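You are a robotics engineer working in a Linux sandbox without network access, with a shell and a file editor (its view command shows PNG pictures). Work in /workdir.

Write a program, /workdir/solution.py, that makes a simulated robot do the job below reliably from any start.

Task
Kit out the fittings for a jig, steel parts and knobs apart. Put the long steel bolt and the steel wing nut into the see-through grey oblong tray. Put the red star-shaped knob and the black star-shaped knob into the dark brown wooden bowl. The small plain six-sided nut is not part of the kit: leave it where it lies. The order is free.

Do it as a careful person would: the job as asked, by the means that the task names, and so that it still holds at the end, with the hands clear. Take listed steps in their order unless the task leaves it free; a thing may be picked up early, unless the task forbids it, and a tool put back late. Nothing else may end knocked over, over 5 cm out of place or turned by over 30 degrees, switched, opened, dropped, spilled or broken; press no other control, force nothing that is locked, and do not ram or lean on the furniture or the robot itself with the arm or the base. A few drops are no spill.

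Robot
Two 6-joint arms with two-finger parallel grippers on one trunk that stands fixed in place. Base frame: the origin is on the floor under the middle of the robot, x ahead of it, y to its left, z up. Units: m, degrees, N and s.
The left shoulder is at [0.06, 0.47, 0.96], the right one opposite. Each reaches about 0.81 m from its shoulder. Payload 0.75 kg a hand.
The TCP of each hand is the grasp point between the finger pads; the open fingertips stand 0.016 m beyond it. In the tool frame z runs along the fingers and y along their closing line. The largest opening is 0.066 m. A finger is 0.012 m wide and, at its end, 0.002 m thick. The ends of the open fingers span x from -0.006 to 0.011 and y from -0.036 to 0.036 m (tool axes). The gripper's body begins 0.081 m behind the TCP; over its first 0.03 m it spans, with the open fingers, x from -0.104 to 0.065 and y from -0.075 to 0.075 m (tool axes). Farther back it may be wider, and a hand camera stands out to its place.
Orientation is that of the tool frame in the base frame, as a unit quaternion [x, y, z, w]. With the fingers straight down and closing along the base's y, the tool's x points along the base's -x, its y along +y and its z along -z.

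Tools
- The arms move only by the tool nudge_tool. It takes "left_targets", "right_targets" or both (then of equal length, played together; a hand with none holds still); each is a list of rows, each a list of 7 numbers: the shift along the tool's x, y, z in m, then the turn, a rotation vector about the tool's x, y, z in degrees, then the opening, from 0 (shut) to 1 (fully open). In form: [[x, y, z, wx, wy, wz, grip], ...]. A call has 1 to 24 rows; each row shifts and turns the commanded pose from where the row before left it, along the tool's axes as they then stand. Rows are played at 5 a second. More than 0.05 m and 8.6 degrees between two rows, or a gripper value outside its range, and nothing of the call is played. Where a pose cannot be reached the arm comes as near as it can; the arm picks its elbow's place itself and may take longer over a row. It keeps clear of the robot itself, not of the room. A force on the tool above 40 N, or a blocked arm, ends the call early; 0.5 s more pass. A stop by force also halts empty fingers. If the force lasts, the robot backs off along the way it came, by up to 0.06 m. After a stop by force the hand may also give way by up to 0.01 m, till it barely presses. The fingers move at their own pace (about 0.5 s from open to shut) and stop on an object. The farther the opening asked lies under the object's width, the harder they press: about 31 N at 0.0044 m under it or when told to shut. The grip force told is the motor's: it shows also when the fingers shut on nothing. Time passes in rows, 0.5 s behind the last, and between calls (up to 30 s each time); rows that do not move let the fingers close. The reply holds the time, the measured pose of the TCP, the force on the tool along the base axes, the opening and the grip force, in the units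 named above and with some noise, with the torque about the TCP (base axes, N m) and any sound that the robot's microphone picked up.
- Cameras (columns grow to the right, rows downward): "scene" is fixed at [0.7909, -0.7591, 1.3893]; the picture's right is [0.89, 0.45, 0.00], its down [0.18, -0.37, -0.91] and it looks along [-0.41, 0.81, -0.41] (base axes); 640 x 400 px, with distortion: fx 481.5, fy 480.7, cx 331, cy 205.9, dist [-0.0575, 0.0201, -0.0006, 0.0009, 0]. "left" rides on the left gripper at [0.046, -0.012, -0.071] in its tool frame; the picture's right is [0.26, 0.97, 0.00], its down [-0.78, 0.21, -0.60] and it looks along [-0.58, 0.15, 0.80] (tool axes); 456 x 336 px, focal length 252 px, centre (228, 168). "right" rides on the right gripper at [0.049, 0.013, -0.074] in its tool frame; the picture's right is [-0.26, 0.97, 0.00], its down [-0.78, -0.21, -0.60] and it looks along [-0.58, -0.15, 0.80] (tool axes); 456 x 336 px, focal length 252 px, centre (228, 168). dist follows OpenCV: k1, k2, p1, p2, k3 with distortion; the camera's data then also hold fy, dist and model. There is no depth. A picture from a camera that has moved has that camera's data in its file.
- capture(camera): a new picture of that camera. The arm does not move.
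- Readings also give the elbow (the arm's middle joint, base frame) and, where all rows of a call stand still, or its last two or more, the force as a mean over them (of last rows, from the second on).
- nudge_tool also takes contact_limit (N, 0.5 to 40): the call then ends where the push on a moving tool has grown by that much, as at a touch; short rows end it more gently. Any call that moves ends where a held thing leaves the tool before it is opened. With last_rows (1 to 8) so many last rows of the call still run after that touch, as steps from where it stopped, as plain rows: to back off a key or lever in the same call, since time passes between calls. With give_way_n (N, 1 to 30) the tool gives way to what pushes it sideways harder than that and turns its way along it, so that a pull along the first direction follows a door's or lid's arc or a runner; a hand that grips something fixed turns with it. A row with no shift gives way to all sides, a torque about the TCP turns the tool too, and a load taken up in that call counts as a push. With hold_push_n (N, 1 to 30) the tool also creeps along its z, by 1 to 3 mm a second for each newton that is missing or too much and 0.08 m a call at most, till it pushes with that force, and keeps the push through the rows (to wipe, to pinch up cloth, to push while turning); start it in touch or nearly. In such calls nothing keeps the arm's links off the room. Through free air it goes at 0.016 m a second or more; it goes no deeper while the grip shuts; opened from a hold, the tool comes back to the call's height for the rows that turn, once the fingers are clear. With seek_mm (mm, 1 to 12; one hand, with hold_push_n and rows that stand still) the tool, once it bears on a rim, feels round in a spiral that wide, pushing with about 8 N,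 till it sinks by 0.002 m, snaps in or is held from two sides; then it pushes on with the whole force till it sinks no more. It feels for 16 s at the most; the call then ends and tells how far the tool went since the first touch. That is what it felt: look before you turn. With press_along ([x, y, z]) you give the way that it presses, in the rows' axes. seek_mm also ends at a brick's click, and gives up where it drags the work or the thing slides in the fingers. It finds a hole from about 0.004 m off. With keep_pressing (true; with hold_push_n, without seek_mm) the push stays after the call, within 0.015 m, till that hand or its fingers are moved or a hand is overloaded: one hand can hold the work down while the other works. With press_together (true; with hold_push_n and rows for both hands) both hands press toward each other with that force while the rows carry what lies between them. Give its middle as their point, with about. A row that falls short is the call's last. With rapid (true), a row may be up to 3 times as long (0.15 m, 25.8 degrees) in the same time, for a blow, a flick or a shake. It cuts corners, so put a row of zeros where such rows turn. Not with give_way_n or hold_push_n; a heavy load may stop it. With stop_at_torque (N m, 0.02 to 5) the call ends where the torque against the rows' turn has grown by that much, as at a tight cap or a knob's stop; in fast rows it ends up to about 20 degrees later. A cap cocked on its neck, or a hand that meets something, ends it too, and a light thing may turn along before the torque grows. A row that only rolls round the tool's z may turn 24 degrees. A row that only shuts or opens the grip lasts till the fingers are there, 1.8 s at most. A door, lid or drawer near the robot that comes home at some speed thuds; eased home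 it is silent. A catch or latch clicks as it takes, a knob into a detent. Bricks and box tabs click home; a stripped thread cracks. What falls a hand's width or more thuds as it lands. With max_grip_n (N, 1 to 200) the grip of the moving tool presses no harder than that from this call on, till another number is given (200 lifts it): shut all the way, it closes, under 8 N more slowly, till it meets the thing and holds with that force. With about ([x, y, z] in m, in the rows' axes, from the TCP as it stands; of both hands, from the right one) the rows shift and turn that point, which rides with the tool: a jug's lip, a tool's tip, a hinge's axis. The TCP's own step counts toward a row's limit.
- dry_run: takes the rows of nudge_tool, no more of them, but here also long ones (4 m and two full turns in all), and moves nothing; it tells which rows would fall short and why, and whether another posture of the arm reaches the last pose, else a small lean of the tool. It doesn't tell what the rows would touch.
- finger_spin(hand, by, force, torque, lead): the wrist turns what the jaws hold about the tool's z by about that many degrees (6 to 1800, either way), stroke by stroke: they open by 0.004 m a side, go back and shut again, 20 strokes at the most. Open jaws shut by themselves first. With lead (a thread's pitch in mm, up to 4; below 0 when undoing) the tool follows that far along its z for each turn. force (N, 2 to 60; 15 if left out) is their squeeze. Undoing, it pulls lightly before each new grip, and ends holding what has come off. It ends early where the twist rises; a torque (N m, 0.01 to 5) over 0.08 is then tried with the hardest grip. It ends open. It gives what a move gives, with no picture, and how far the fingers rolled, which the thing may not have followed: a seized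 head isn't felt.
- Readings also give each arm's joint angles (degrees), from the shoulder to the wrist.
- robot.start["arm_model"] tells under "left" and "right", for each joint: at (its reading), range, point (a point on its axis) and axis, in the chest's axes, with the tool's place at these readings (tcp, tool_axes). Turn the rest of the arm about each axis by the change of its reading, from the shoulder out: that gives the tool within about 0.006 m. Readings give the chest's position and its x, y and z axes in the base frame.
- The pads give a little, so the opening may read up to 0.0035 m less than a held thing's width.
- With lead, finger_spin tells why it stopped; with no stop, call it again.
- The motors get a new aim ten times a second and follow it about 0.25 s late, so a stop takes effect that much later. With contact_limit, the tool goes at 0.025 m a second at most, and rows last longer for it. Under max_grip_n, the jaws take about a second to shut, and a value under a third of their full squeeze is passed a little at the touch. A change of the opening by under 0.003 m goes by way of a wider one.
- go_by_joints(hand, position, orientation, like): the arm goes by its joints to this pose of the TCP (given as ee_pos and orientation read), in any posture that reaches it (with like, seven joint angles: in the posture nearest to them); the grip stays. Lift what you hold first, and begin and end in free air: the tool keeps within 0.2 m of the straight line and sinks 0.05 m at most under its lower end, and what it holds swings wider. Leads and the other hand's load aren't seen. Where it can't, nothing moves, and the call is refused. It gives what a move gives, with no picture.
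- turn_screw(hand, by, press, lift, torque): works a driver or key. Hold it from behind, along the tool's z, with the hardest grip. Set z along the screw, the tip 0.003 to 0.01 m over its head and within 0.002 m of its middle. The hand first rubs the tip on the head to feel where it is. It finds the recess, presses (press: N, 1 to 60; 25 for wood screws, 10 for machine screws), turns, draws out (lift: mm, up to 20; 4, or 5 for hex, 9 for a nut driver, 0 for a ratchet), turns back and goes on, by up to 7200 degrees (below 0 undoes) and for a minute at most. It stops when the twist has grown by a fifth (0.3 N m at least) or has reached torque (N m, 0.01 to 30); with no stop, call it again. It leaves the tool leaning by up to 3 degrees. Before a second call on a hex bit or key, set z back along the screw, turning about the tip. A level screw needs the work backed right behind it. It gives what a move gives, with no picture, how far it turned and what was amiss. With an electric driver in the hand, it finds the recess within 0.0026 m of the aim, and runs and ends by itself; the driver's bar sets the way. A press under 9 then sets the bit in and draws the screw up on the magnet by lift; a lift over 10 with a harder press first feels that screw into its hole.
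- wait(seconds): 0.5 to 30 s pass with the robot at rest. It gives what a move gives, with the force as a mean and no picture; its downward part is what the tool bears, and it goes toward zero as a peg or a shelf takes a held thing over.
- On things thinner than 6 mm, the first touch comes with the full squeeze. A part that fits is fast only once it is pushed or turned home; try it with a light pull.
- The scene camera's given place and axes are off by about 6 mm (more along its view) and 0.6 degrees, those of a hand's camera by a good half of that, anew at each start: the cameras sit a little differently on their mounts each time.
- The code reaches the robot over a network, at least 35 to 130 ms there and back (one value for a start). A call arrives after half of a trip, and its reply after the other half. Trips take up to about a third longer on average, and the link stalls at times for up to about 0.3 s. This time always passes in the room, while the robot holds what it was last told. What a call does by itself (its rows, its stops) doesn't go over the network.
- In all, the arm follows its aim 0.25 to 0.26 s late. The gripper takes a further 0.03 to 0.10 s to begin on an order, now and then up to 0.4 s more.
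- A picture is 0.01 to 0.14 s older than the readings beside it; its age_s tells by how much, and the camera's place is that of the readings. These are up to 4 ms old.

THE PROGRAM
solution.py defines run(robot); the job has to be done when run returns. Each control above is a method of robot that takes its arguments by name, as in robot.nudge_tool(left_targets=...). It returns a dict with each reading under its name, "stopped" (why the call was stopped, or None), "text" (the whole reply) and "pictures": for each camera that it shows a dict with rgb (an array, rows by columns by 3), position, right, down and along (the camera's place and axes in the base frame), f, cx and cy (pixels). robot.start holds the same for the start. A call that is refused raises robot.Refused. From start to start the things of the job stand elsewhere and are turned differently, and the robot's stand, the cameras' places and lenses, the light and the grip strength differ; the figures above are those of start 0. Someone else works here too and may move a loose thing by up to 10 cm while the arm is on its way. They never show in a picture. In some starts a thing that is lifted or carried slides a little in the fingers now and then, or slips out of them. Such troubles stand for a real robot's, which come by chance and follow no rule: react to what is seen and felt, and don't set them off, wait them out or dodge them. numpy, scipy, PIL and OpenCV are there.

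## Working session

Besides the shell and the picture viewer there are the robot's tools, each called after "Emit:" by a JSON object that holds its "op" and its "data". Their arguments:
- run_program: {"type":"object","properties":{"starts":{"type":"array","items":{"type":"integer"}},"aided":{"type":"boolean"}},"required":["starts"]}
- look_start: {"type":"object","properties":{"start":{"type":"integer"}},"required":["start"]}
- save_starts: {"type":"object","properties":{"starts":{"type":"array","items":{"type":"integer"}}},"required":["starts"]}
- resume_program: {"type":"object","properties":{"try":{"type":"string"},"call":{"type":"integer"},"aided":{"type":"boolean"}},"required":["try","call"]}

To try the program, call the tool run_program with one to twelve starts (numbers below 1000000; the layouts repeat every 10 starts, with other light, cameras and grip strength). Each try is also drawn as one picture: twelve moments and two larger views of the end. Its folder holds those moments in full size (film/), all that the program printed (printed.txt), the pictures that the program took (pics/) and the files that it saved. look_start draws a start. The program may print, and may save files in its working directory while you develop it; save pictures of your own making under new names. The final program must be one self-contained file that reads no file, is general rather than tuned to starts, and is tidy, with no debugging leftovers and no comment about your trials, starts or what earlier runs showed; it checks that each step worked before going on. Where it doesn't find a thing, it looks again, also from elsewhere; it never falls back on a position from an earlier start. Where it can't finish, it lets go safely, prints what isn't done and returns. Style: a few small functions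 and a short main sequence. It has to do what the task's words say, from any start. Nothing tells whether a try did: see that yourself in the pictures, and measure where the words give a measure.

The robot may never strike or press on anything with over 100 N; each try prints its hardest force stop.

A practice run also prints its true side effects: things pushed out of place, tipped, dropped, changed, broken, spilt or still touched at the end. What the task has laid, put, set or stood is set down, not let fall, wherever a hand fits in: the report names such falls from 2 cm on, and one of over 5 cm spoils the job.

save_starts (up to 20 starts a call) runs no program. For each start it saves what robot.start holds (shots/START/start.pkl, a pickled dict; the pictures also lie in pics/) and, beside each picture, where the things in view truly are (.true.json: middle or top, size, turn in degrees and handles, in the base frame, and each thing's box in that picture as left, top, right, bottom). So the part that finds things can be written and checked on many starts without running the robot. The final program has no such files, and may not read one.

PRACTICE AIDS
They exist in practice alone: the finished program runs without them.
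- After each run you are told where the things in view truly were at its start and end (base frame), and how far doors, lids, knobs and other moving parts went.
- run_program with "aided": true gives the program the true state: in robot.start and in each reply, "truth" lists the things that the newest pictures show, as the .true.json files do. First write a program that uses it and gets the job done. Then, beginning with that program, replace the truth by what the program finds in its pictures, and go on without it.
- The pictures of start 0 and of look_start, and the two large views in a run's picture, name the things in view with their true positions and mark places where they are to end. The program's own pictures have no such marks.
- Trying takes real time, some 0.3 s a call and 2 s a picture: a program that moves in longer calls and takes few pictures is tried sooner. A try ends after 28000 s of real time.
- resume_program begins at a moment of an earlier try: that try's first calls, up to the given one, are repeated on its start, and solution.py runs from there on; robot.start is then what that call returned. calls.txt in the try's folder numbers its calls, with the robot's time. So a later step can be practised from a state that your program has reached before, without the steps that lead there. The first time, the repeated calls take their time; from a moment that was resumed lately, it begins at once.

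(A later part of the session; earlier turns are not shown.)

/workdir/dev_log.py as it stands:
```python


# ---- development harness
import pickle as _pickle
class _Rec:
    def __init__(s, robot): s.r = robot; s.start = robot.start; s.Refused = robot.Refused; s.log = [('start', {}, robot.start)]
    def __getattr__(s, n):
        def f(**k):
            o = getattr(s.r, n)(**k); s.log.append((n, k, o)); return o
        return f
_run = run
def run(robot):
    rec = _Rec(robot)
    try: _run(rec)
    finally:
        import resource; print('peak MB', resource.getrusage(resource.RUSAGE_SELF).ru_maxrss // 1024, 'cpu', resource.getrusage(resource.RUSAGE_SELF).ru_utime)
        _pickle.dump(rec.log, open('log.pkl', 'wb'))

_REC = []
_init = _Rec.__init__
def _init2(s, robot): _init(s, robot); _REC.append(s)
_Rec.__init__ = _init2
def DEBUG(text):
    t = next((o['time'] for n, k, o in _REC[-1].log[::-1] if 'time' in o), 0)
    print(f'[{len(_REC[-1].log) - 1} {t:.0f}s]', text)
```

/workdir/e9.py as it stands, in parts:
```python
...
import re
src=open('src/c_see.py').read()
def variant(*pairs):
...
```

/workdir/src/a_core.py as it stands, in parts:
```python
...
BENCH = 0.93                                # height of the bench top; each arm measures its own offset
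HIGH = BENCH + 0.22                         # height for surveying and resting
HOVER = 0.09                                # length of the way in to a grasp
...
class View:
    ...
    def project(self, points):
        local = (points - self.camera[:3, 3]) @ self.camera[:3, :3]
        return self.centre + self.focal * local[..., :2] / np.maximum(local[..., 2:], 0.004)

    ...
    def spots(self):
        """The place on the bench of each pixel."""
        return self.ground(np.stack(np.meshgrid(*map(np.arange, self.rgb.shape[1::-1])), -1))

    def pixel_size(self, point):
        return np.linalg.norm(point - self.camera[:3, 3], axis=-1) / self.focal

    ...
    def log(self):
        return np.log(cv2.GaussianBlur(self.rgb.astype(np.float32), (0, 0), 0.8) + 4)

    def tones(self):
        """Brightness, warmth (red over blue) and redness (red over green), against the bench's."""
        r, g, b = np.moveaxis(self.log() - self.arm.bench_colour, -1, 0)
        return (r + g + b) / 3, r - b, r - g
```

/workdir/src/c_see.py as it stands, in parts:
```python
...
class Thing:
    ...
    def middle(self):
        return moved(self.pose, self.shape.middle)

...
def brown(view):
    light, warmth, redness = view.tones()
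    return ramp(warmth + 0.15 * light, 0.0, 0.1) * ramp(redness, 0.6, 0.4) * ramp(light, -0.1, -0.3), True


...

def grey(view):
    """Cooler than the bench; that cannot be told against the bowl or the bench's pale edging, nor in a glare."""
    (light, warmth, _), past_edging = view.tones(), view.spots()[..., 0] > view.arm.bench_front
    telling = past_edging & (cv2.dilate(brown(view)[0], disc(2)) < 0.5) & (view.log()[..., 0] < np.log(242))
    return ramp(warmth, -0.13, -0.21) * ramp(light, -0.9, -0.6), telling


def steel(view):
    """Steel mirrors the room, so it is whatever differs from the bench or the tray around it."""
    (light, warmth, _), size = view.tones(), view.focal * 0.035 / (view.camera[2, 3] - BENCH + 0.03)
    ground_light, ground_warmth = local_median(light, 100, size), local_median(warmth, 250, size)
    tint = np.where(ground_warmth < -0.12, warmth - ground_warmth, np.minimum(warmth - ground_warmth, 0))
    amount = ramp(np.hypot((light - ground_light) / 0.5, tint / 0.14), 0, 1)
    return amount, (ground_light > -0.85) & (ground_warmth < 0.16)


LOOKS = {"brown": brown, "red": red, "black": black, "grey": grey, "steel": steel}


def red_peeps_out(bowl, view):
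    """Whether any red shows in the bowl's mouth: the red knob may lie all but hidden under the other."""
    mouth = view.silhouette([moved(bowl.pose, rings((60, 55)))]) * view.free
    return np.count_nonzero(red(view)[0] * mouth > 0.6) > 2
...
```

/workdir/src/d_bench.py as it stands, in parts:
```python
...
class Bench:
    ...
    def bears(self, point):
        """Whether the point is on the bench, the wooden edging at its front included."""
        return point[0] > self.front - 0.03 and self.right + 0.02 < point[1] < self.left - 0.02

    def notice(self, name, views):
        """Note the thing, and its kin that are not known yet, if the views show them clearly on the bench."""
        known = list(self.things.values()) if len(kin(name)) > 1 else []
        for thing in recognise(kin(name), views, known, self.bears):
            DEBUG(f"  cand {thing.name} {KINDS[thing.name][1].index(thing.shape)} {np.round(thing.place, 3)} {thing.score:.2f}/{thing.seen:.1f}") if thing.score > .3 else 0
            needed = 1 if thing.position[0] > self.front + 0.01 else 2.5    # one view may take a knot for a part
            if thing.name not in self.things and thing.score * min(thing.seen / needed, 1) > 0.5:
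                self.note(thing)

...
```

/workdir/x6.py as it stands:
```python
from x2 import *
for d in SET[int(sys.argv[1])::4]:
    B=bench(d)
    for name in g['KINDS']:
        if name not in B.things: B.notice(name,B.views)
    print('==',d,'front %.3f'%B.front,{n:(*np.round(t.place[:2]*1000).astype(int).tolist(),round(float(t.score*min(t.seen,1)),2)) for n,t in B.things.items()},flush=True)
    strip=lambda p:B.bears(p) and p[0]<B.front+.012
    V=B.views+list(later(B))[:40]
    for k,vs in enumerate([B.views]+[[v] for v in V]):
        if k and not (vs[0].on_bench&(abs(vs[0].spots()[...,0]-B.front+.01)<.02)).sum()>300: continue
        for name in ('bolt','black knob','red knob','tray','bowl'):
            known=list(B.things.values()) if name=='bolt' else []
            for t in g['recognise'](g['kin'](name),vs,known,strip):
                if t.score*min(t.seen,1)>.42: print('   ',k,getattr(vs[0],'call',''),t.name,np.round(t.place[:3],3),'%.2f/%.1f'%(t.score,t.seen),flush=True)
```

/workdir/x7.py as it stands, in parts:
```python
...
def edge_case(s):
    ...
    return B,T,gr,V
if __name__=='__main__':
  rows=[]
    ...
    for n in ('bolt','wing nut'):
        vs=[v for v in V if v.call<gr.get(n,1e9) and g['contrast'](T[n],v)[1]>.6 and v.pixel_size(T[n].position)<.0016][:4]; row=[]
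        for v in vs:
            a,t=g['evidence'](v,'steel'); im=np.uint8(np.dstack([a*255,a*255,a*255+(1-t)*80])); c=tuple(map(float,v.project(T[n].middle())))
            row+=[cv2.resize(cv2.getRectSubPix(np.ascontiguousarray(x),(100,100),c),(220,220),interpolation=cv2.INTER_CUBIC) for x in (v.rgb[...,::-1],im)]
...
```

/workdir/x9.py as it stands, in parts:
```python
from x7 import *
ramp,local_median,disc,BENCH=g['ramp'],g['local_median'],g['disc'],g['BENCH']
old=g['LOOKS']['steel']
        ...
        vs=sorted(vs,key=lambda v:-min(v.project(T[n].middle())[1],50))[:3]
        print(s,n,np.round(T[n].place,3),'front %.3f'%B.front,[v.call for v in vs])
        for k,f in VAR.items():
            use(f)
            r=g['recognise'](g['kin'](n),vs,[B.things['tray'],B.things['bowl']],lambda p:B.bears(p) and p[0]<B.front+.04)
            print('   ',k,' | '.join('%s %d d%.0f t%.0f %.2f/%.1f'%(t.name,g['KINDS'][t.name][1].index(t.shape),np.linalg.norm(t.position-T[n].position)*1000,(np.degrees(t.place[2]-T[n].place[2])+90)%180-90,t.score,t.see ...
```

```bash
cd /workdir && cat x2a.txt x2b.txt | cut -c1-220
```

```text
== 012_start38 front 0.331 {'tray': (398, -119, 0.96), 'bowl': (530, 90, 0.97), 'red knob': (367, 224, 0.83), 'black knob': (618, 282, 0.85), 'nut': (669, 0, 0.8), 'bolt': (485, -354, 0.72), 'wing nut': (420, -275, 0.59)
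    2  nut [ 0.32 -0.    0.  ] 0.53/1.0
    17 40 wing nut [ 0.34 -0.15  0.57] 0.51/1.0
    17 40 nut [0.32 0.   0.  ] 0.64/0.7
    23 72 wing nut [ 0.34 -0.15  0.5 ] 0.51/1.0
    28 94 wing nut [ 0.34 -0.15  0.55] 0.52/1.0
    28 94 nut [ 0.32 -0.    0.  ] 0.46/1.0
    29 97 wing nut [ 0.34 -0.16  0.42] 0.53/1.0
    29 97 nut [ 0.32 -0.    0.  ] 0.49/1.0
    31 113 wing nut [ 0.34 -0.15  0.52] 0.51/1.0
    31 113 nut [ 0.32 -0.    0.  ] 0.48/1.0
== 012_start44 front 0.327 {'tray': (444, -260, 0.95), 'bowl': (401, -40, 0.93), 'red knob': (369, 182, 0.81), 'black knob': (499, 171, 0.71), 'nut': (601, -110, 0.84), 'wing nut': (603, -257, 0.78), 'bolt': (398, -403, 
    0  nut [ 0.32 -0.11  0.  ] 0.55/1.1
    2  nut [ 0.32 -0.11  0.  ] 0.62/1.0
    33 101 nut [ 0.32 -0.11  0.  ] 0.50/1.0
    38 113 nut [ 0.32 -0.11  0.  ] 0.51/1.0
    39 117 nut [ 0.32 -0.11  0.  ] 0.52/1.0
    41 132 nut [ 0.32 -0.11  0.  ] 0.51/1.0
    46 144 nut [ 0.32 -0.11  0.  ] 0.47/1.0
    47 147 nut [ 0.32 -0.11  0.  ] 0.51/1.0
== 019_start48 front 0.331 {'tray': (397, -120, 0.96), 'bowl': (530, 88, 0.95), 'red knob': (367, 223, 0.81), 'black knob': (618, 281, 0.84), 'nut': (669, 0, 0.79), 'bolt': (484, -354, 0.73), 'wing nut': (420, -275, 0.71
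    0  nut [ 0.32 -0.    0.  ] 0.42/3.0
    23 56 wing nut [ 0.34 -0.15  0.8 ] 0.46/1.0
    25 71 wing nut [ 0.34 -0.16  0.5 ] 0.44/1.0
    30 83 wing nut [ 0.34 -0.15  0.65] 0.43/1.0
    50 169 nut [ 0.32 -0.01  0.  ] 0.56/1.0
== 020_start52 front 0.336 {'tray': (507, -149, 0.92), 'bowl': (699, 88, 0.97), 'red knob': (565, 233, 0.83), 'black knob': (802, 234, 0.64), 'bolt': (689, -313, 0.77), 'wing nut': (762, -195, 0.75)}
    0  nut [ 0.33 -0.01  0.  ] 0.47/3.0
    2  nut [ 0.33 -0.01  0.  ] 0.63/1.0
    10  nut [ 0.33 -0.01  0.  ] 0.51/1.0
== 021_start14 front 0.329 {'tray': (448, -260, 0.9), 'bowl': (403, -39, 0.92), 'red knob': (369, 182, 0.81), 'black knob': (500, 172, 0.76), 'nut': (602, -110, 0.8), 'wing nut': (603, -258, 0.72), 'bolt': (398, -404, 0.
    0  nut [ 0.32 -0.11  0.  ] 0.45/1.2
    2  nut [ 0.32 -0.11  0.  ] 0.51/1.0
== 022_start3 front 0.338 {'tray': (559, -54, 0.93), 'bowl': (511, 134, 0.97), 'red knob': (522, 284, 0.74), 'black knob': (686, 197, 0.81), 'nut': (743, 54, 0.81), 'bolt': (538, -236, 0.77), 'wing nut': (623, -184, 0.63
    2  nut [ 0.33 -0.1   0.  ] 0.58/1.0
== 022_start9 front 0.339 {'tray': (527, -194, 0.88), 'bowl': (444, -10, 0.95), 'red knob': (461, 190, 0.79), 'black knob': (626, 203, 0.81), 'nut': (744, -103, 0.77), 'bolt': (622, -400, 0.73), 'wing nut': (526, -378, 0
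    10  nut [ 0.33 -0.    0.  ] 0.49/1.0
    47 163 wing nut [ 0.33 -0.    1.25] 0.48/1.0
== 028_start54 front 0.329 {'tray': (446, -260, 0.94), 'bowl': (403, -39, 0.92), 'red knob': (368, 183, 0.81), 'black knob': (502, 171, 0.8), 'nut': (603, -109, 0.83), 'wing nut': (605, -257, 0.75), 'bolt': (400, -403, 0
    0  wing nut [ 0.32 -0.11  1.99] 0.43/1.9
    2  nut [ 0.32 -0.11  0.  ] 0.52/1.0
    39 113 nut [ 0.32 -0.11  0.  ] 0.43/1.0
    41 116 nut [ 0.32 -0.11  0.  ] 0.43/1.0
    43 119 nut [ 0.32 -0.11  0.  ] 0.43/1.0
    45 122 nut [ 0.32 -0.11  0.  ] 0.44/1.0
    47 128 nut [ 0.32 -0.11  0.  ] 0.44/1.0
    48 132 nut [ 0.32 -0.11  0.  ] 0.42/1.0
    50 144 nut [ 0.32 -0.11  0.  ] 0.44/1.0
    52 147 nut [ 0.32 -0.11  0.  ] 0.44/1.0
    54 150 nut [ 0.32 -0.11  0.  ] 0.45/1.0
    56 153 nut [ 0.32 -0.11  0.  ] 0.44/1.0
== 035_start78 front 0.331 {'tray': (398, -119, 0.96), 'bowl': (530, 89, 0.96), 'red knob': (368, 223, 0.82), 'black knob': (619, 281, 0.84), 'nut': (670, 0, 0.79), 'bolt': (485, -354, 0.74), 'wing nut': (421, -275, 0.58
    0  nut [ 0.32 -0.    0.  ] 0.44/3.0
    10  nut [ 0.32 -0.    0.  ] 0.58/1.0
    17 40 wing nut [ 0.34 -0.16  0.57] 0.52/1.0
    25 64 wing nut [ 0.34 -0.16  0.5 ] 0.52/1.0
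    26 67 wing nut [ 0.34 -0.16  0.47] 0.52/1.0
    32 89 wing nut [ 0.34 -0.16  0.47] 0.50/1.0
    34 92 nut [0.32 0.   0.  ] 0.61/0.8
    36 99 wing nut [ 0.34 -0.16  0.55] 0.49/1.0
    37 102 wing nut [ 0.34 -0.16  4.74] 0.54/1.0
== 010_start35 front 0.440 {'tray': (519, -86, 0.95), 'bowl': (493, 70, 0.92), 'red knob': (561, 290, 0.84), 'black knob': (638, 290, 0.77), 'nut': (659, -5, 0.78), 'wing nut': (547, -298, 0.72), 'bolt': (473, -334, 0.64
    17 41 wing nut [ 0.43 -0.01  1.94] 0.47/1.0
    22 56 wing nut [ 0.43 -0.01  2.  ] 0.49/1.0
    23 60 wing nut [ 0.43 -0.01  1.99] 0.49/1.0
    24 69 nut [ 0.43 -0.01  0.  ] 0.51/1.0
    25 75 wing nut [ 0.43 -0.01  1.75] 0.45/1.0
    30 88 wing nut [ 0.43 -0.01  1.99] 0.46/1.0
    30 88 wing nut [ 0.44 -0.16  2.37] 0.44/1.0
    31 92 wing nut [ 0.43 -0.01  1.97] 0.45/1.0
    33 106 wing nut [ 0.43 -0.01  1.65] 0.44/1.0
    39 123 wing nut [ 0.43 -0.01  1.65] 0.45/1.0
    40 132 wing nut [ 0.43 -0.01  2.14] 0.49/1.0
    41 137 wing nut [ 0.43 -0.01  1.7 ] 0.46/1.0
    46 154 wing nut [ 0.43 -0.01  1.7 ] 0.46/1.0
    47 158 wing nut [ 0.43 -0.01  1.62] 0.45/1.0
    49 170 wing nut [ 0.43 -0.01  1.15] 0.52/0.9
    51 178 wing nut [ 0.43 -0.01  2.09] 0.50/1.0
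    54 188 wing nut [ 0.43 -0.01  1.62] 0.47/1.0
== 012_start43 front 0.338 {'tray': (558, -56, 0.93), 'bowl': (511, 134, 0.97), 'red knob': (523, 284, 0.74), 'black knob': (687, 196, 0.78), 'nut': (744, 53, 0.79), 'bolt': (537, -239, 0.78), 'wing nut': (623, -184, 0.6
== 013_start41 front 0.336 {'tray': (457, -8, 0.92), 'bowl': (448, 196, 0.95), 'red knob': (465, 319, 0.83), 'black knob': (638, 313, 0.76), 'nut': (743, 63, 0.82), 'wing nut': (611, -64, 0.79), 'bolt': (560, -320, 0.72)
    10  nut [0.33 0.1  0.  ] 0.45/1.0
    22 60 nut [0.33 0.09 0.  ] 0.42/1.0
    30 100 nut [0.33 0.09 0.  ] 0.43/1.0
    33 113 nut [0.33 0.1  0.  ] 0.48/1.0
== 020_start42 front 0.336 {'tray': (508, -149, 0.92), 'bowl': (702, 87, 0.96), 'red knob': (566, 233, 0.83), 'black knob': (807, 235, 0.69), 'bolt': (692, -313, 0.75), 'wing nut': (764, -196, 0.68)}
== 021_start13 front 0.336 {'tray': (557, -54, 0.92), 'bowl': (509, 134, 0.98), 'red knob': (520, 285, 0.71), 'black knob': (685, 196, 0.75), 'nut': (741, 53, 0.78), 'bolt': (537, -237, 0.76), 'wing nut': (621, -184, 0.6
    0  nut [ 0.33 -0.1   0.  ] 0.52/1.0
    2  nut [ 0.33 -0.1   0.  ] 0.52/1.0
== 022_start0 front 0.331 {'tray': (591, -162, 0.92), 'bowl': (518, 60, 0.98), 'red knob': (456, 203, 0.81), 'black knob': (730, 208, 0.76), 'nut': (738, -63, 0.79), 'bolt': (492, -336, 0.66), 'wing nut': (574, -274, 0.6
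    2  nut [ 0.32 -0.1   0.  ] 0.52/1.0
== 022_start8 front 0.330 {'tray': (396, -119, 0.96), 'bowl': (528, 88, 0.97), 'red knob': (366, 223, 0.83), 'black knob': (616, 280, 0.85), 'nut': (668, -1, 0.8), 'bolt': (484, -354, 0.74), 'wing nut': (419, -275, 0.7)}
    0  nut [ 0.32 -0.    0.  ] 0.42/3.0
    2  nut [ 0.32 -0.01  0.  ] 0.54/1.0
    17 40 wing nut [ 0.34 -0.16  0.4 ] 0.50/1.0
    27 75 bolt [ 0.33 -0.29  4.82] 0.75/0.6
    32 98 wing nut [ 0.34 -0.04  1.45] 0.44/1.0
    50 175 wing nut [ 0.34 -0.04  1.45] 0.47/1.0
== 023_start2 front 0.338 {'tray': (509, -148, 0.92), 'bowl': (702, 87, 0.96), 'red knob': (566, 233, 0.83), 'black knob': (804, 235, 0.69), 'bolt': (691, -314, 0.78), 'wing nut': (765, -195, 0.77)}
    0  nut [ 0.33 -0.01  0.  ] 0.43/3.0
    2  nut [ 0.33 -0.01  0.  ] 0.50/1.0
    10  nut [ 0.33 -0.01  0.  ] 0.54/1.0
== 035_start75 front 0.440 {'tray': (519, -87, 0.94), 'bowl': (493, 69, 0.92), 'red knob': (561, 289, 0.83), 'black knob': (639, 289, 0.78), 'nut': (659, -6, 0.78), 'wing nut': (547, -300, 0.76), 'bolt': (473, -334, 0.62
    1  wing nut [ 0.44 -0.15  1.2 ] 0.47/1.0
    3  bolt [0.41 0.14 4.59] 0.48/1.0
    17 41 wing nut [ 0.43 -0.01  1.99] 0.49/1.0
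    17 41 nut [ 0.45 -0.16  0.  ] 0.45/1.0
    19 44 wing nut [ 0.43 -0.01  1.99] 0.49/1.0
    19 44 nut [ 0.44 -0.16  0.  ] 0.43/1.0
    21 53 bolt [ 0.44 -0.38  5.14] 0.55/1.0
    22 56 bolt [ 0.44 -0.38  5.15] 0.55/1.0
    23 59 bolt [ 0.44 -0.38  5.14] 0.52/1.0
    24 64 bolt [ 0.44 -0.39  1.78] 0.51/1.0
    25 67 bolt [ 0.44 -0.38  5.14] 0.54/1.0
    26 70 bolt [ 0.44 -0.39  1.76] 0.51/1.0
    30 90 wing nut [ 0.43 -0.01  1.77] 0.52/1.0
    32 96 wing nut [ 0.43 -0.01  1.55] 0.51/1.0
    33 100 wing nut [ 0.43 -0.01  1.12] 0.49/1.0
    51 173 wing nut [ 0.43 -0.01  2.04] 0.45/1.0
    53 176 wing nut [ 0.43 -0.01  2.02] 0.47/1.0
    55 179 wing nut [ 0.43 -0.01  2.04] 0.47/1.0
    56 187 wing nut [ 0.45 -0.16  3.05] 0.54/1.0
    56 187 wing nut [ 0.43 -0.01  2.04] 0.46/1.0
== 009_start25 front 0.441 {'tray': (521, -85, 0.95), 'bowl': (495, 71, 0.93), 'red knob': (563, 290, 0.79), 'black knob': (639, 290, 0.78), 'nut': (660, -5, 0.76), 'wing nut': (548, -299, 0.75), 'bolt': (474, -334, 0.68
    17 40 wing nut [ 0.45 -0.16  2.4 ] 0.51/1.0
    17 40 nut [ 0.43 -0.01  0.  ] 0.49/1.0
    22 52 wing nut [ 0.43 -0.01  2.02] 0.51/1.0
    23 56 wing nut [ 0.43 -0.01  1.99] 0.45/1.0
    24 64 nut [ 0.43 -0.01  0.  ] 0.42/1.0
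    25 69 wing nut [ 0.43 -0.01  1.97] 0.50/1.0
    25 69 wing nut [ 0.44 -0.16  2.29] 0.48/1.0
    30 82 wing nut [ 0.43 -0.01  1.97] 0.50/1.0
    30 82 wing nut [ 0.45 -0.16  2.35] 0.45/1.0
    31 85 wing nut [ 0.43 -0.01  1.99] 0.44/1.0
    33 99 wing nut [ 0.43 -0.01  1.67] 0.43/1.0
    44 139 wing nut [ 0.43 -0.    2.04] 0.50/1.0
    45 145 nut [ 0.43 -0.01  0.  ] 0.44/1.0
    53 181 nut [ 0.43 -0.01  0.  ] 0.42/1.0
    55 190 wing nut [ 0.43 -0.01  2.1 ] 0.54/1.0
```

```bash
cd /workdir && cat > x10.py <<'E'
from x7 import *
ramp,local_median,disc,BENCH=g['ramp'],g['local_median'],g['disc'],g['BENCH']
old=g['LOOKS']['steel']
def make(kind,lo=.04,hi=0,close=8,edge=.004,out=.033):
    def steel(view):
        amount,telling=old(view)
        if kind=='old': return amount,telling
        light,warmth,redness=view.tones(); size=view.focal*0.035/(view.camera[2,3]-BENCH+0.03)
        top=cv2.dilate(local_median(light,100,size),disc(int(size/3)))
        past=view.spots()[...,0]-view.arm.bench_front
        inside=past>-out
        pale=(ramp(top-light,.03,.15)*ramp(warmth-redness,-.03,-.07)*inside*ramp(top,0,.1)).astype(np.float32)
        pale=cv2.morphologyEx(pale,cv2.MORPH_CLOSE,disc(max(1,int(size/close))))
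        pale=np.maximum(pale,amount*(ramp(warmth-redness,lo,hi) if kind=='D' else 1))
        return np.where(past<edge,pale,amount),telling&inside
    return steel
def use(f): g['LOOKS']['steel']=f; g['evidence'].cache_clear()
VAR={'old':make('old'),'C':make('C'),'D':make('D'),'D2':make('D',.06,.02),'D3':make('D',.02,-.02)}
if __name__=='__main__':
  for s in map(int,sys.argv[1:]):
    use(old); B,T,gr,V=edge_case(s)
    for n in ('bolt','wing nut'):
        vs=[v for v in V if v.call<gr.get(n,1e9) and g['contrast'](T[n],v)[1]>.6 and v.pixel_size(T[n].position)<.0016]
        vs=sorted(vs,key=lambda v:-min(v.project(T[n].middle())[1],50))[:3]
        print(s,n,np.round(T[n].place,3),'front %.3f'%B.front,[v.call for v in vs])
        for k,f in VAR.items():
            use(f)
            r=g['recognise'](g['kin'](n),vs,[B.things['tray'],B.things['bowl']],lambda p:B.bears(p) and p[0]<B.front+.04)
            print('   ',k,' | '.join('%s %d d%.0f t%.0f %.2f/%.1f'%(t.name,g['KINDS'][t.name][1].index(t.shape),np.linalg.norm(t.position-T[n].position)*1000,(np.degrees(t.place[2]-T[n].place[2])+90)%180-90,t.score,t.seen) for t in r[:3]),flush=True)
E
(OMP_NUM_THREADS=1 python3 x10.py 75 70 > o0.txt 2>&1 & OMP_NUM_THREADS=1 python3 x10.py 73 69 > o1.txt 2>&1; wait); cat o0.txt o1.txt
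```

```text
75 bolt [ 0.42 -0.32 -0.7   0.  ] front 0.440 [156, 164, 170]
    old bolt 0 d3 t4 0.42/3.0 | wing nut 0 d74 t52 0.17/2.0
    C bolt 0 d3 t4 0.57/2.8
    D bolt 0 d3 t4 0.59/2.8 | wing nut 0 d109 t-53 0.56/1.8 | wing nut 0 d167 t-28 0.55/0.1
    D2 bolt 0 d4 t6 0.59/2.7 | wing nut 0 d109 t-51 0.52/1.8 | wing nut 0 d168 t-40 0.55/0.1
    D3 bolt 0 d4 t6 0.59/2.8 | wing nut 0 d111 t-50 0.57/1.8
75 wing nut [ 0.44 -0.21  1.59  0.  ] front 0.440 [164, 167, 198]
    old wing nut 1 d205 t0 0.57/1.0 | wing nut 0 d1 t17 0.48/3.0 | bolt 0 d104 t52 0.45/3.0
    C bolt 0 d103 t53 0.56/2.7 | wing nut 1 d203 t0 0.56/1.0 | wing nut 0 d3 t-1 0.50/2.8
    D bolt 0 d102 t55 0.60/2.6 | wing nut 0 d3 t-1 0.55/2.8
    D2 bolt 0 d103 t54 0.59/2.6 | wing nut 0 d3 t-1 0.53/2.8
    D3 bolt 0 d102 t53 0.60/2.8 | wing nut 0 d3 t0 0.55/2.8
70 bolt [ 0.32 -0.39 -0.82  0.  ] front 0.331 [169, 166, 161]
    old nut 0 d29 t47 0.45/3.0 | wing nut 0 d223 t-82 0.33/1.0
    C bolt 0 d6 t5 0.55/3.0 | wing nut 0 d53 t-42 0.25/3.0
    D wing nut 0 d224 t-82 0.60/1.0 | bolt 0 d7 t5 0.56/3.0 | wing nut 0 d115 t-45 0.20/1.0
    D2 bolt 0 d6 t5 0.55/3.0 | wing nut 0 d112 t-45 0.20/1.0
    D3 wing nut 0 d224 t-82 0.60/1.0 | bolt 0 d5 t6 0.58/3.0 | wing nut 0 d163 t-45 0.19/1.0
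70 wing nut [ 0.32 -0.16  0.97  0.  ] front 0.331 [292, 289, 161]
    old nut 0 d60 t-56 0.45/1.0 | bolt 0 d229 t85 0.41/1.0 | wing nut 0 d3 t-8 0.33/3.0
    C wing nut 0 d1 t-4 0.57/3.0 | nut 0 d60 t-56 0.44/1.0 | bolt 0 d230 t46 0.31/1.0
    D bolt 0 d227 t84 0.60/1.0 | wing nut 0 d1 t-4 0.57/3.0 | nut 0 d62 t-56 0.28/1.8
    D2 wing nut 0 d1 t-4 0.57/3.0 | nut 0 d62 t-56 0.33/1.8 | wing nut 1 d148 t70 -0.01/0.0
    D3 bolt 0 d227 t83 0.62/1.0 | wing nut 0 d2 t-4 0.58/3.0 | wing nut 0 d68 t33 0.19/1.0
73 bolt [ 0.34 -0.29 -1.96  0.  ] front 0.338 [152, 273, 149]
    old nut 0 d113 t-68 0.51/2.0 | bolt 0 d2 t-2 0.44/2.7 | bolt 0 d203 t58 0.63/0.3
    C bolt 0 d1 t-2 0.62/2.7 | bolt 0 d207 t28 0.64/0.4
    D wing nut 0 d111 t-77 0.66/1.9 | bolt 0 d0 t-2 0.64/2.7 | wing nut 1 d203 t72 0.58/0.4
    D2 wing nut 0 d111 t-76 0.63/1.9 | bolt 0 d1 t-2 0.63/2.7 | bolt 0 d42 t-15 0.31/1.7
    D3 wing nut 0 d111 t-78 0.68/1.9 | bolt 0 d1 t-4 0.64/2.7 | bolt 0 d220 t23 0.53/0.2
73 wing nut [ 0.34 -0.4   2.81  0.  ] front 0.338 [155, 285, 288]
    old wing nut 0 d3 t13 0.57/3.0 | nut 0 d122 t19 0.42/1.0
    C wing nut 0 d4 t13 0.58/3.0 | wing nut 1 d117 t80 0.39/1.0 | wing nut 1 d88 t32 0.22/0.5
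    D wing nut 0 d4 t12 0.60/3.0 | bolt 0 d108 t83 0.57/1.0
    D2 wing nut 0 d4 t15 0.59/3.0 | bolt 0 d108 t84 0.57/1.0
    D3 wing nut 0 d6 t10 0.61/3.0 | bolt 0 d107 t82 0.57/1.0
69 bolt [ 0.35 -0.17 -2.65  0.  ] front 0.339 [155, 158, 161]
    old bolt 0 d2 t3 0.58/3.0
    C bolt 0 d1 t3 0.64/3.0
    D bolt 0 d2 t2 0.65/3.0 | bolt 0 d96 t64 0.00/0.0
    D2 bolt 0 d2 t2 0.64/3.0 | nut 0 d81 t-28 0.47/0.1
    D3 bolt 0 d2 t2 0.65/3.0
69 wing nut [ 0.33 -0.33  2.6   0.  ] front 0.339 [189, 186]
    old wing nut 0 d1 t3 0.48/1.8 | wing nut 0 d118 t-66 0.53/0.1
    C wing nut 0 d1 t3 0.58/1.8 | bolt 0 d18 t-63 0.32/1.9 | wing nut 0 d86 t-60 0.29/1.0
    D wing nut 0 d2 t3 0.60/1.7 | wing nut 0 d130 t-59 0.18/1.0 | wing nut 1 d209 t6 0.23/0.0
    D2 wing nut 0 d3 t1 0.59/1.7 | bolt 0 d18 t-66 0.31/1.9 | wing nut 0 d86 t-60 0.28/1.0
    D3 wing nut 0 d3 t3 0.61/1.7
```

```bash
cd /workdir && cp -r src src_bak36 && python3 - <<'E'
import re
p='src/c_see.py'; s=open(p).read()
a=s.index('def grey(view):'); b=s.index('LOOKS = ')
s=s[:a]+'''def grey(view):
    """Cooler than the bench; that cannot be told against the bowl or the bench's pale edging, nor in a glare."""
    light, warmth, _ = view.tones()
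    telling = (view.past_edging() > 0) & (cv2.dilate(brown(view)[0], disc(2)) < 0.5) & (view.log()[..., 0] < np.log(242))
    return ramp(warmth, -0.13, -0.21) * ramp(light, -0.9, -0.6), telling


def steel(view):
    """Steel mirrors the room, so it is whatever differs from the bench or the tray around it."""
    (light, warmth, redness), size = view.tones(), view.focal * 0.035 / (view.camera[2, 3] - BENCH + 0.03)
    ground_light, ground_warmth = local_median(light, 100, size), local_median(warmth, 250, size)
    tint = np.where(ground_warmth < -0.12, warmth - ground_warmth, np.minimum(warmth - ground_warmth, 0))
    amount = ramp(np.hypot((light - ground_light) / 0.5, tint / 0.14), 0, 1)
    # Against the pale edging only the steel's flanks stand out; unlike the wood's knots they are not yellow.
    past, yellow, pale = view.past_edging(), warmth - redness, cv2.dilate(ground_light, np.ones((int(0.6 * size),) * 2))
    flanks = ramp(pale - light, 0.03, 0.15) * ramp(pale, 0, 0.1) * ramp(yellow, -0.03, -0.07) * (past > -EDGING)
    filled = cv2.morphologyEx(flanks.astype(np.float32), cv2.MORPH_CLOSE, disc(int(size / 8)))
    amount = np.where(past < 0.004, np.maximum(filled, amount * ramp(yellow, 0.02, -0.02)), amount)
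    return amount, (past > -EDGING) & (ground_light > -0.85) & (ground_warmth < 0.16)


'''+s[b:]
open(p,'w').write(s)
p='src/a_core.py'; s=open(p).read()
s=s.replace('''    def pixel_size(self, point):''','''    def past_edging(self):
        """For each pixel, how far behind the wooden edging at the bench's front it lies."""
        return self.spots()[..., 0] - self.arm.bench_front

    def pixel_size(self, point):''')
s=s.replace('''HIGH = BENCH + 0.22 ''','''EDGING = 0.033                              # width of the pale wooden strip along its front
HIGH = BENCH + 0.22 ''')
open(p,'w').write(s)
p='src/d_bench.py'; s=open(p).read()
s=s.replace('self.front - 0.03 and','self.front - EDGING and')
open(p,'w').write(s)
E
awk 'length>120' src/*.py
cat > x11.py <<'E'
from x7 import *
for s in map(int,sys.argv[1:]):
    B,T,gr,V=edge_case(s)
    for n in ('bolt','wing nut'):
        vs=[v for v in V if v.call<gr.get(n,1e9) and g['contrast'](T[n],v)[1]>.6 and v.pixel_size(T[n].position)<.0016]
        vs=sorted(vs,key=lambda v:-min(v.project(T[n].middle())[1],50))[:3]
        r=g['recognise'](g['kin'](n),vs,[B.things['tray'],B.things['bowl']],lambda p:B.bears(p) and p[0]<B.front+.04)
        print(s,n,' | '.join('%s %d d%.0f t%.0f %.2f/%.1f'%(t.name,g['KINDS'][t.name][1].index(t.shape),np.linalg.norm(t.position-T[n].position)*1000,(np.degrees(t.place[2]-T[n].place[2])+90)%180-90,t.score,t.seen) for t in r[:3]),flush=True)
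E
(OMP_NUM_THREADS=1 python3 x11.py 75 70 > o0.txt 2>&1 & OMP_NUM_THREADS=1 python3 x11.py 73 69 > o1.txt 2>&1; wait); cat o0.txt o1.txt
cp x2a.txt x2a_old.txt; cp x2b.txt x2b_old.txt
(OMP_NUM_THREADS=1 timeout 520 python3 x6.py 0 > x2a.txt 2>&1 & OMP_NUM_THREADS=1 timeout 520 python3 x6.py 1 > x2b.txt 2>&1; wait);  cat x2a.txt x2b.txt | cut -c1-260
```

```text
            DEBUG(f"   go {self.side} err {np.round((self.pose() - goal)[:3, 3] * 1000, 1)} turn {np.degrees(np.linalg.norm(turn_between(self.pose(), goal))):.1f} D {np.linalg.norm(self.wrist(goal)):.3f} F {self.reading('wrist_force')} open {self.reading('opening')} {self.reply['stopped'] or ''}")
    telling = (view.past_edging() > 0) & (cv2.dilate(brown(view)[0], disc(2)) < 0.5) & (view.log()[..., 0] < np.log(242))
            DEBUG(f"  cand {thing.name} {KINDS[thing.name][1].index(thing.shape)} {np.round(thing.place, 3)} {thing.score:.2f}/{thing.seen:.1f}") if thing.score > .3 else 0
            DEBUG(f"  inside {thing.name} {KINDS[thing.name][1].index(thing.shape)} {np.round(thing.place, 3)} {thing.score:.2f}/{thing.seen:.1f} {[np.round((thing.middle() - spot) * 1000) for spot in expected]}") if thing.score > .2 else 0
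        DEBUG(f"  follow {name} {np.round((thing.place - before.place) * [1000, 1000, 57.3, 0], 1)} {score:.2f}/{seen:.1f}")
            DEBUG(f" grasp {thing.name} {arm.side} margin {3 if relief is reliefs[0] else 1} tilt {tilt_of(pose):.0f} heading {np.degrees(np.arctan2(-pose[0, 1], pose[1, 1])):.0f} yaw {np.degrees(thing.place[2]):.0f} open {openings[narrow]:.3f} D {np.linalg.norm(arm.wrist(pose)):.3f}")
            DEBUG(f" release cost {_ - 465:.1f} tilt {tilt_of(pose):.0f} load {np.round(moved(pose, middle) - container.position, 3)} bottom {moved(pose, arm.load)[:, 2].min() - BENCH:.3f} D {np.linalg.norm(arm.wrist(pose)):.3f} back {np.linalg.norm((above - pose)[:2, 3]):.3f} wide {clearance(wide, [pose], hand):.3f}")
    DEBUG(f" gripped {name} {arm.reading('opening')} {arm.reading('grasp_force')} at {np.round(moved(np.linalg.inv(arm.source) @ thing.pose, thing.shape.grip) * 1000, 1)}")
75 bolt bolt 0 d4 t4 0.58/2.9 | wing nut 0 d111 t-50 0.57/1.8
75 wing nut bolt 0 d103 t53 0.61/2.8 | wing nut 0 d3 t0 0.55/2.8
70 bolt wing nut 0 d224 t-80 0.61/1.0 | bolt 0 d5 t6 0.58/3.0 | wing nut 0 d163 t-45 0.19/1.0
70 wing nut bolt 0 d227 t83 0.62/1.0 | wing nut 0 d2 t-4 0.59/3.0 | wing nut 0 d68 t33 0.19/1.0
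73 bolt wing nut 0 d111 t-78 0.68/1.9 | bolt 0 d1 t-4 0.65/2.7 | bolt 0 d220 t23 0.53/0.2
73 wing nut wing nut 0 d6 t10 0.61/3.0 | bolt 0 d108 t84 0.57/1.0
69 bolt bolt 0 d2 t2 0.65/3.0
69 wing nut wing nut 0 d3 t3 0.61/1.7 | bolt 0 d28 t87 0.54/0.2
== 012_start38 front 0.331 {'tray': (398, -119, 0.96), 'bowl': (530, 90, 0.97), 'red knob': (367, 224, 0.83), 'black knob': (618, 282, 0.85), 'nut': (669, 0, 0.8), 'bolt': (485, -354, 0.72), 'wing nut': (420, -275, 0.59)}
    28 94 bolt [ 0.32 -0.14  5.27] 0.52/1.0
    55 210 bolt [ 0.33 -0.04  1.52] 0.53/0.9
== 012_start44 front 0.327 {'tray': (444, -260, 0.95), 'bowl': (401, -40, 0.93), 'red knob': (369, 182, 0.81), 'black knob': (499, 171, 0.71), 'nut': (601, -110, 0.84), 'wing nut': (603, -257, 0.78), 'bolt': (398, -403, 0.69)}
    2  wing nut [ 0.33 -0.11  1.57] 0.43/1.0
== 019_start48 front 0.331 {'tray': (397, -120, 0.96), 'bowl': (530, 88, 0.95), 'red knob': (367, 223, 0.81), 'black knob': (618, 281, 0.84), 'nut': (669, 0, 0.79), 'bolt': (484, -354, 0.73), 'wing nut': (420, -275, 0.71)}
    31 86 bolt [ 0.32 -0.14  5.27] 0.43/1.0
    49 166 bolt [ 0.33 -0.04  1.49] 0.51/0.9
== 020_start52 front 0.336 {'tray': (507, -149, 0.92), 'bowl': (699, 88, 0.97), 'red knob': (565, 233, 0.83), 'black knob': (802, 234, 0.64), 'bolt': (689, -313, 0.77), 'wing nut': (762, -195, 0.75)}
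== 021_start14 front 0.329 {'tray': (448, -260, 0.9), 'bowl': (403, -39, 0.92), 'red knob': (369, 182, 0.81), 'black knob': (500, 172, 0.76), 'nut': (602, -110, 0.8), 'wing nut': (603, -258, 0.72), 'bolt': (398, -404, 0.65)}
== 022_start3 front 0.338 {'tray': (559, -54, 0.93), 'bowl': (511, 134, 0.97), 'red knob': (522, 284, 0.74), 'black knob': (686, 197, 0.81), 'nut': (743, 54, 0.81), 'bolt': (538, -236, 0.77), 'wing nut': (623, -184, 0.63)}
== 022_start9 front 0.339 {'tray': (527, -194, 0.88), 'bowl': (444, -10, 0.95), 'red knob': (461, 190, 0.79), 'black knob': (626, 203, 0.81), 'nut': (744, -103, 0.77), 'bolt': (621, -400, 0.73), 'wing nut': (526, -378, 0.7)}
== 028_start54 front 0.329 {'tray': (446, -260, 0.94), 'bowl': (403, -39, 0.92), 'red knob': (368, 183, 0.81), 'black knob': (502, 171, 0.8), 'nut': (603, -109, 0.83), 'wing nut': (605, -257, 0.75), 'bolt': (400, -403, 0.67)}
== 035_start78 front 0.331 {'tray': (398, -119, 0.96), 'bowl': (530, 89, 0.96), 'red knob': (368, 223, 0.82), 'black knob': (619, 281, 0.84), 'nut': (670, 0, 0.79), 'bolt': (485, -354, 0.74), 'wing nut': (421, -275, 0.58)}
    28 83 bolt [ 0.32 -0.14  5.24] 0.53/1.0
    30 86 bolt [ 0.32 -0.14  5.2 ] 0.55/1.0
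    32 89 bolt [ 0.33 -0.14  5.66] 0.49/1.0
    36 99 bolt [ 0.32 -0.14  5.04] 0.58/1.0
    37 102 bolt [ 0.33 -0.15  5.74] 0.53/1.0
== 010_start35 front 0.440 {'tray': (519, -86, 0.95), 'bowl': (493, 70, 0.92), 'red knob': (561, 290, 0.84), 'black knob': (638, 290, 0.77), 'nut': (659, -5, 0.78), 'wing nut': (547, -298, 0.72), 'bolt': (473, -334, 0.64)}
    11  wing nut [0.41 0.06 1.52] 0.68/0.7
    32 100 wing nut [ 0.44 -0.03  1.77] 0.66/0.8
    50 173 wing nut [ 0.44 -0.03  1.75] 0.59/0.8
== 012_start39 front 0.339 {'tray': (527, -195, 0.88), 'bowl': (444, -10, 0.96), 'red knob': (461, 190, 0.8), 'black knob': (624, 205, 0.79), 'nut': (744, -104, 0.77), 'bolt': (622, -402, 0.74), 'wing nut': (526, -378, 0.72)}
== 012_start45 front 0.440 {'tray': (519, -87, 0.96), 'bowl': (493, 70, 0.91), 'red knob': (560, 290, 0.83), 'black knob': (638, 289, 0.76), 'nut': (658, -5, 0.75), 'wing nut': (547, -300, 0.72), 'bolt': (472, -335, 0.64)}
    11  bolt [ 0.42 -0.03  2.11] 0.46/1.0
    30 83 bolt [ 0.43 -0.02  1.75] 0.45/1.0
== 019_start50 front 0.331 {'tray': (590, -160, 0.94), 'bowl': (518, 61, 0.97), 'red knob': (457, 205, 0.79), 'black knob': (729, 210, 0.65), 'nut': (739, -61, 0.8), 'bolt': (491, -333, 0.66), 'wing nut': (575, -274, 0.65)}
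    2  wing nut [ 0.33 -0.1   1.55] 0.48/1.0
== 021_start10 front 0.331 {'tray': (589, -161, 0.93), 'bowl': (518, 60, 0.97), 'red knob': (456, 203, 0.77), 'black knob': (729, 207, 0.72), 'nut': (738, -63, 0.78), 'bolt': (493, -336, 0.7), 'wing nut': (574, -275, 0.66)}
== 021_start15 front 0.440 {'tray': (522, -86, 0.96), 'bowl': (495, 71, 0.91), 'red knob': (562, 292, 0.76), 'black knob': (640, 291, 0.8), 'nut': (660, -4, 0.75), 'wing nut': (549, -300, 0.73), 'bolt': (473, -333, 0.62)}
== 022_start5 front 0.438 {'tray': (520, -86, 0.95), 'bowl': (493, 71, 0.93), 'red knob': (561, 290, 0.83), 'black knob': (638, 290, 0.78), 'nut': (659, -4, 0.78), 'wing nut': (548, -299, 0.69), 'bolt': (473, -335, 0.64)}
    11  bolt [ 0.43 -0.03  2.14] 0.44/1.0
    27 76 bolt [ 0.43 -0.41  1.53] 0.66/0.9
== 023_start1 front 0.336 {'tray': (456, -2, 0.94), 'bowl': (447, 196, 0.93), 'red knob': (464, 320, 0.82), 'black knob': (636, 314, 0.8), 'wing nut': (610, -61, 0.79), 'nut': (741, 64, 0.78), 'bolt': (559, -317, 0.68)}
    0  wing nut [0.33 0.1  1.54] 0.50/1.0
    10  wing nut [0.33 0.1  1.55] 0.50/1.0
    11  bolt [ 0.35 -0.05  4.59] 0.50/1.0
== 035_start64 front 0.329 {'tray': (447, -259, 0.95), 'bowl': (403, -39, 0.9), 'red knob': (369, 183, 0.82), 'black knob': (502, 171, 0.75), 'nut': (603, -109, 0.83), 'wing nut': (605, -257, 0.75), 'bolt': (399, -404, 0.69)}
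== 010_start36 front 0.336 {'tray': (404, -150, 0.94), 'bowl': (382, 32, 0.89), 'red knob': (374, 218, 0.84), 'black knob': (478, 151, 0.81), 'nut': (561, -49, 0.71), 'bolt': (377, -295, 0.7), 'wing nut': (568, -243, 0.68)}
```

```bash
cd /workdir && python3 - <<'E'
p='src/c_see.py'; s=open(p).read()
s=s.replace('''    light, warmth, _ = view.tones()
    telling = (view.past_edging() > 0) & (cv2.dilate(brown(view)[0], disc(2)) < 0.5) & (view.log()[..., 0] < np.log(242))
    return ramp(warmth, -0.13, -0.21) * ramp(light, -0.9, -0.6), telling
''','''    (light, warmth, _), glare = view.tones(), view.log()[..., 0] >= np.log(242)
    telling = (view.past_edging() > 0) & (cv2.dilate(brown(view)[0], disc(2)) < 0.5) & ~glare
    return ramp(warmth, -0.13, -0.21) * ramp(light, -0.9, -0.6), telling
''')
open(p,'w').write(s)
p='src/d_bench.py'; s=open(p).read()
s=s.replace("self.front + 0.01 else 2.5    # one view may take a knot for a part","self.front + 0.02 else 2.5    # on the edging one view may mislead")
open(p,'w').write(s)
E
grep -n "needed" src/d_bench.py; (cat src/*.py dev_log.py dev_edge.py; echo "MODE = 'find'") > solution.py; python3 -c "import solution"
```

```text
79:            needed = 1 if thing.position[0] > self.front + 0.02 else 2.5    # on the edging one view may mislead
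80:            if thing.name not in self.things and thing.score * min(thing.seen / needed, 1) > 0.5:
```

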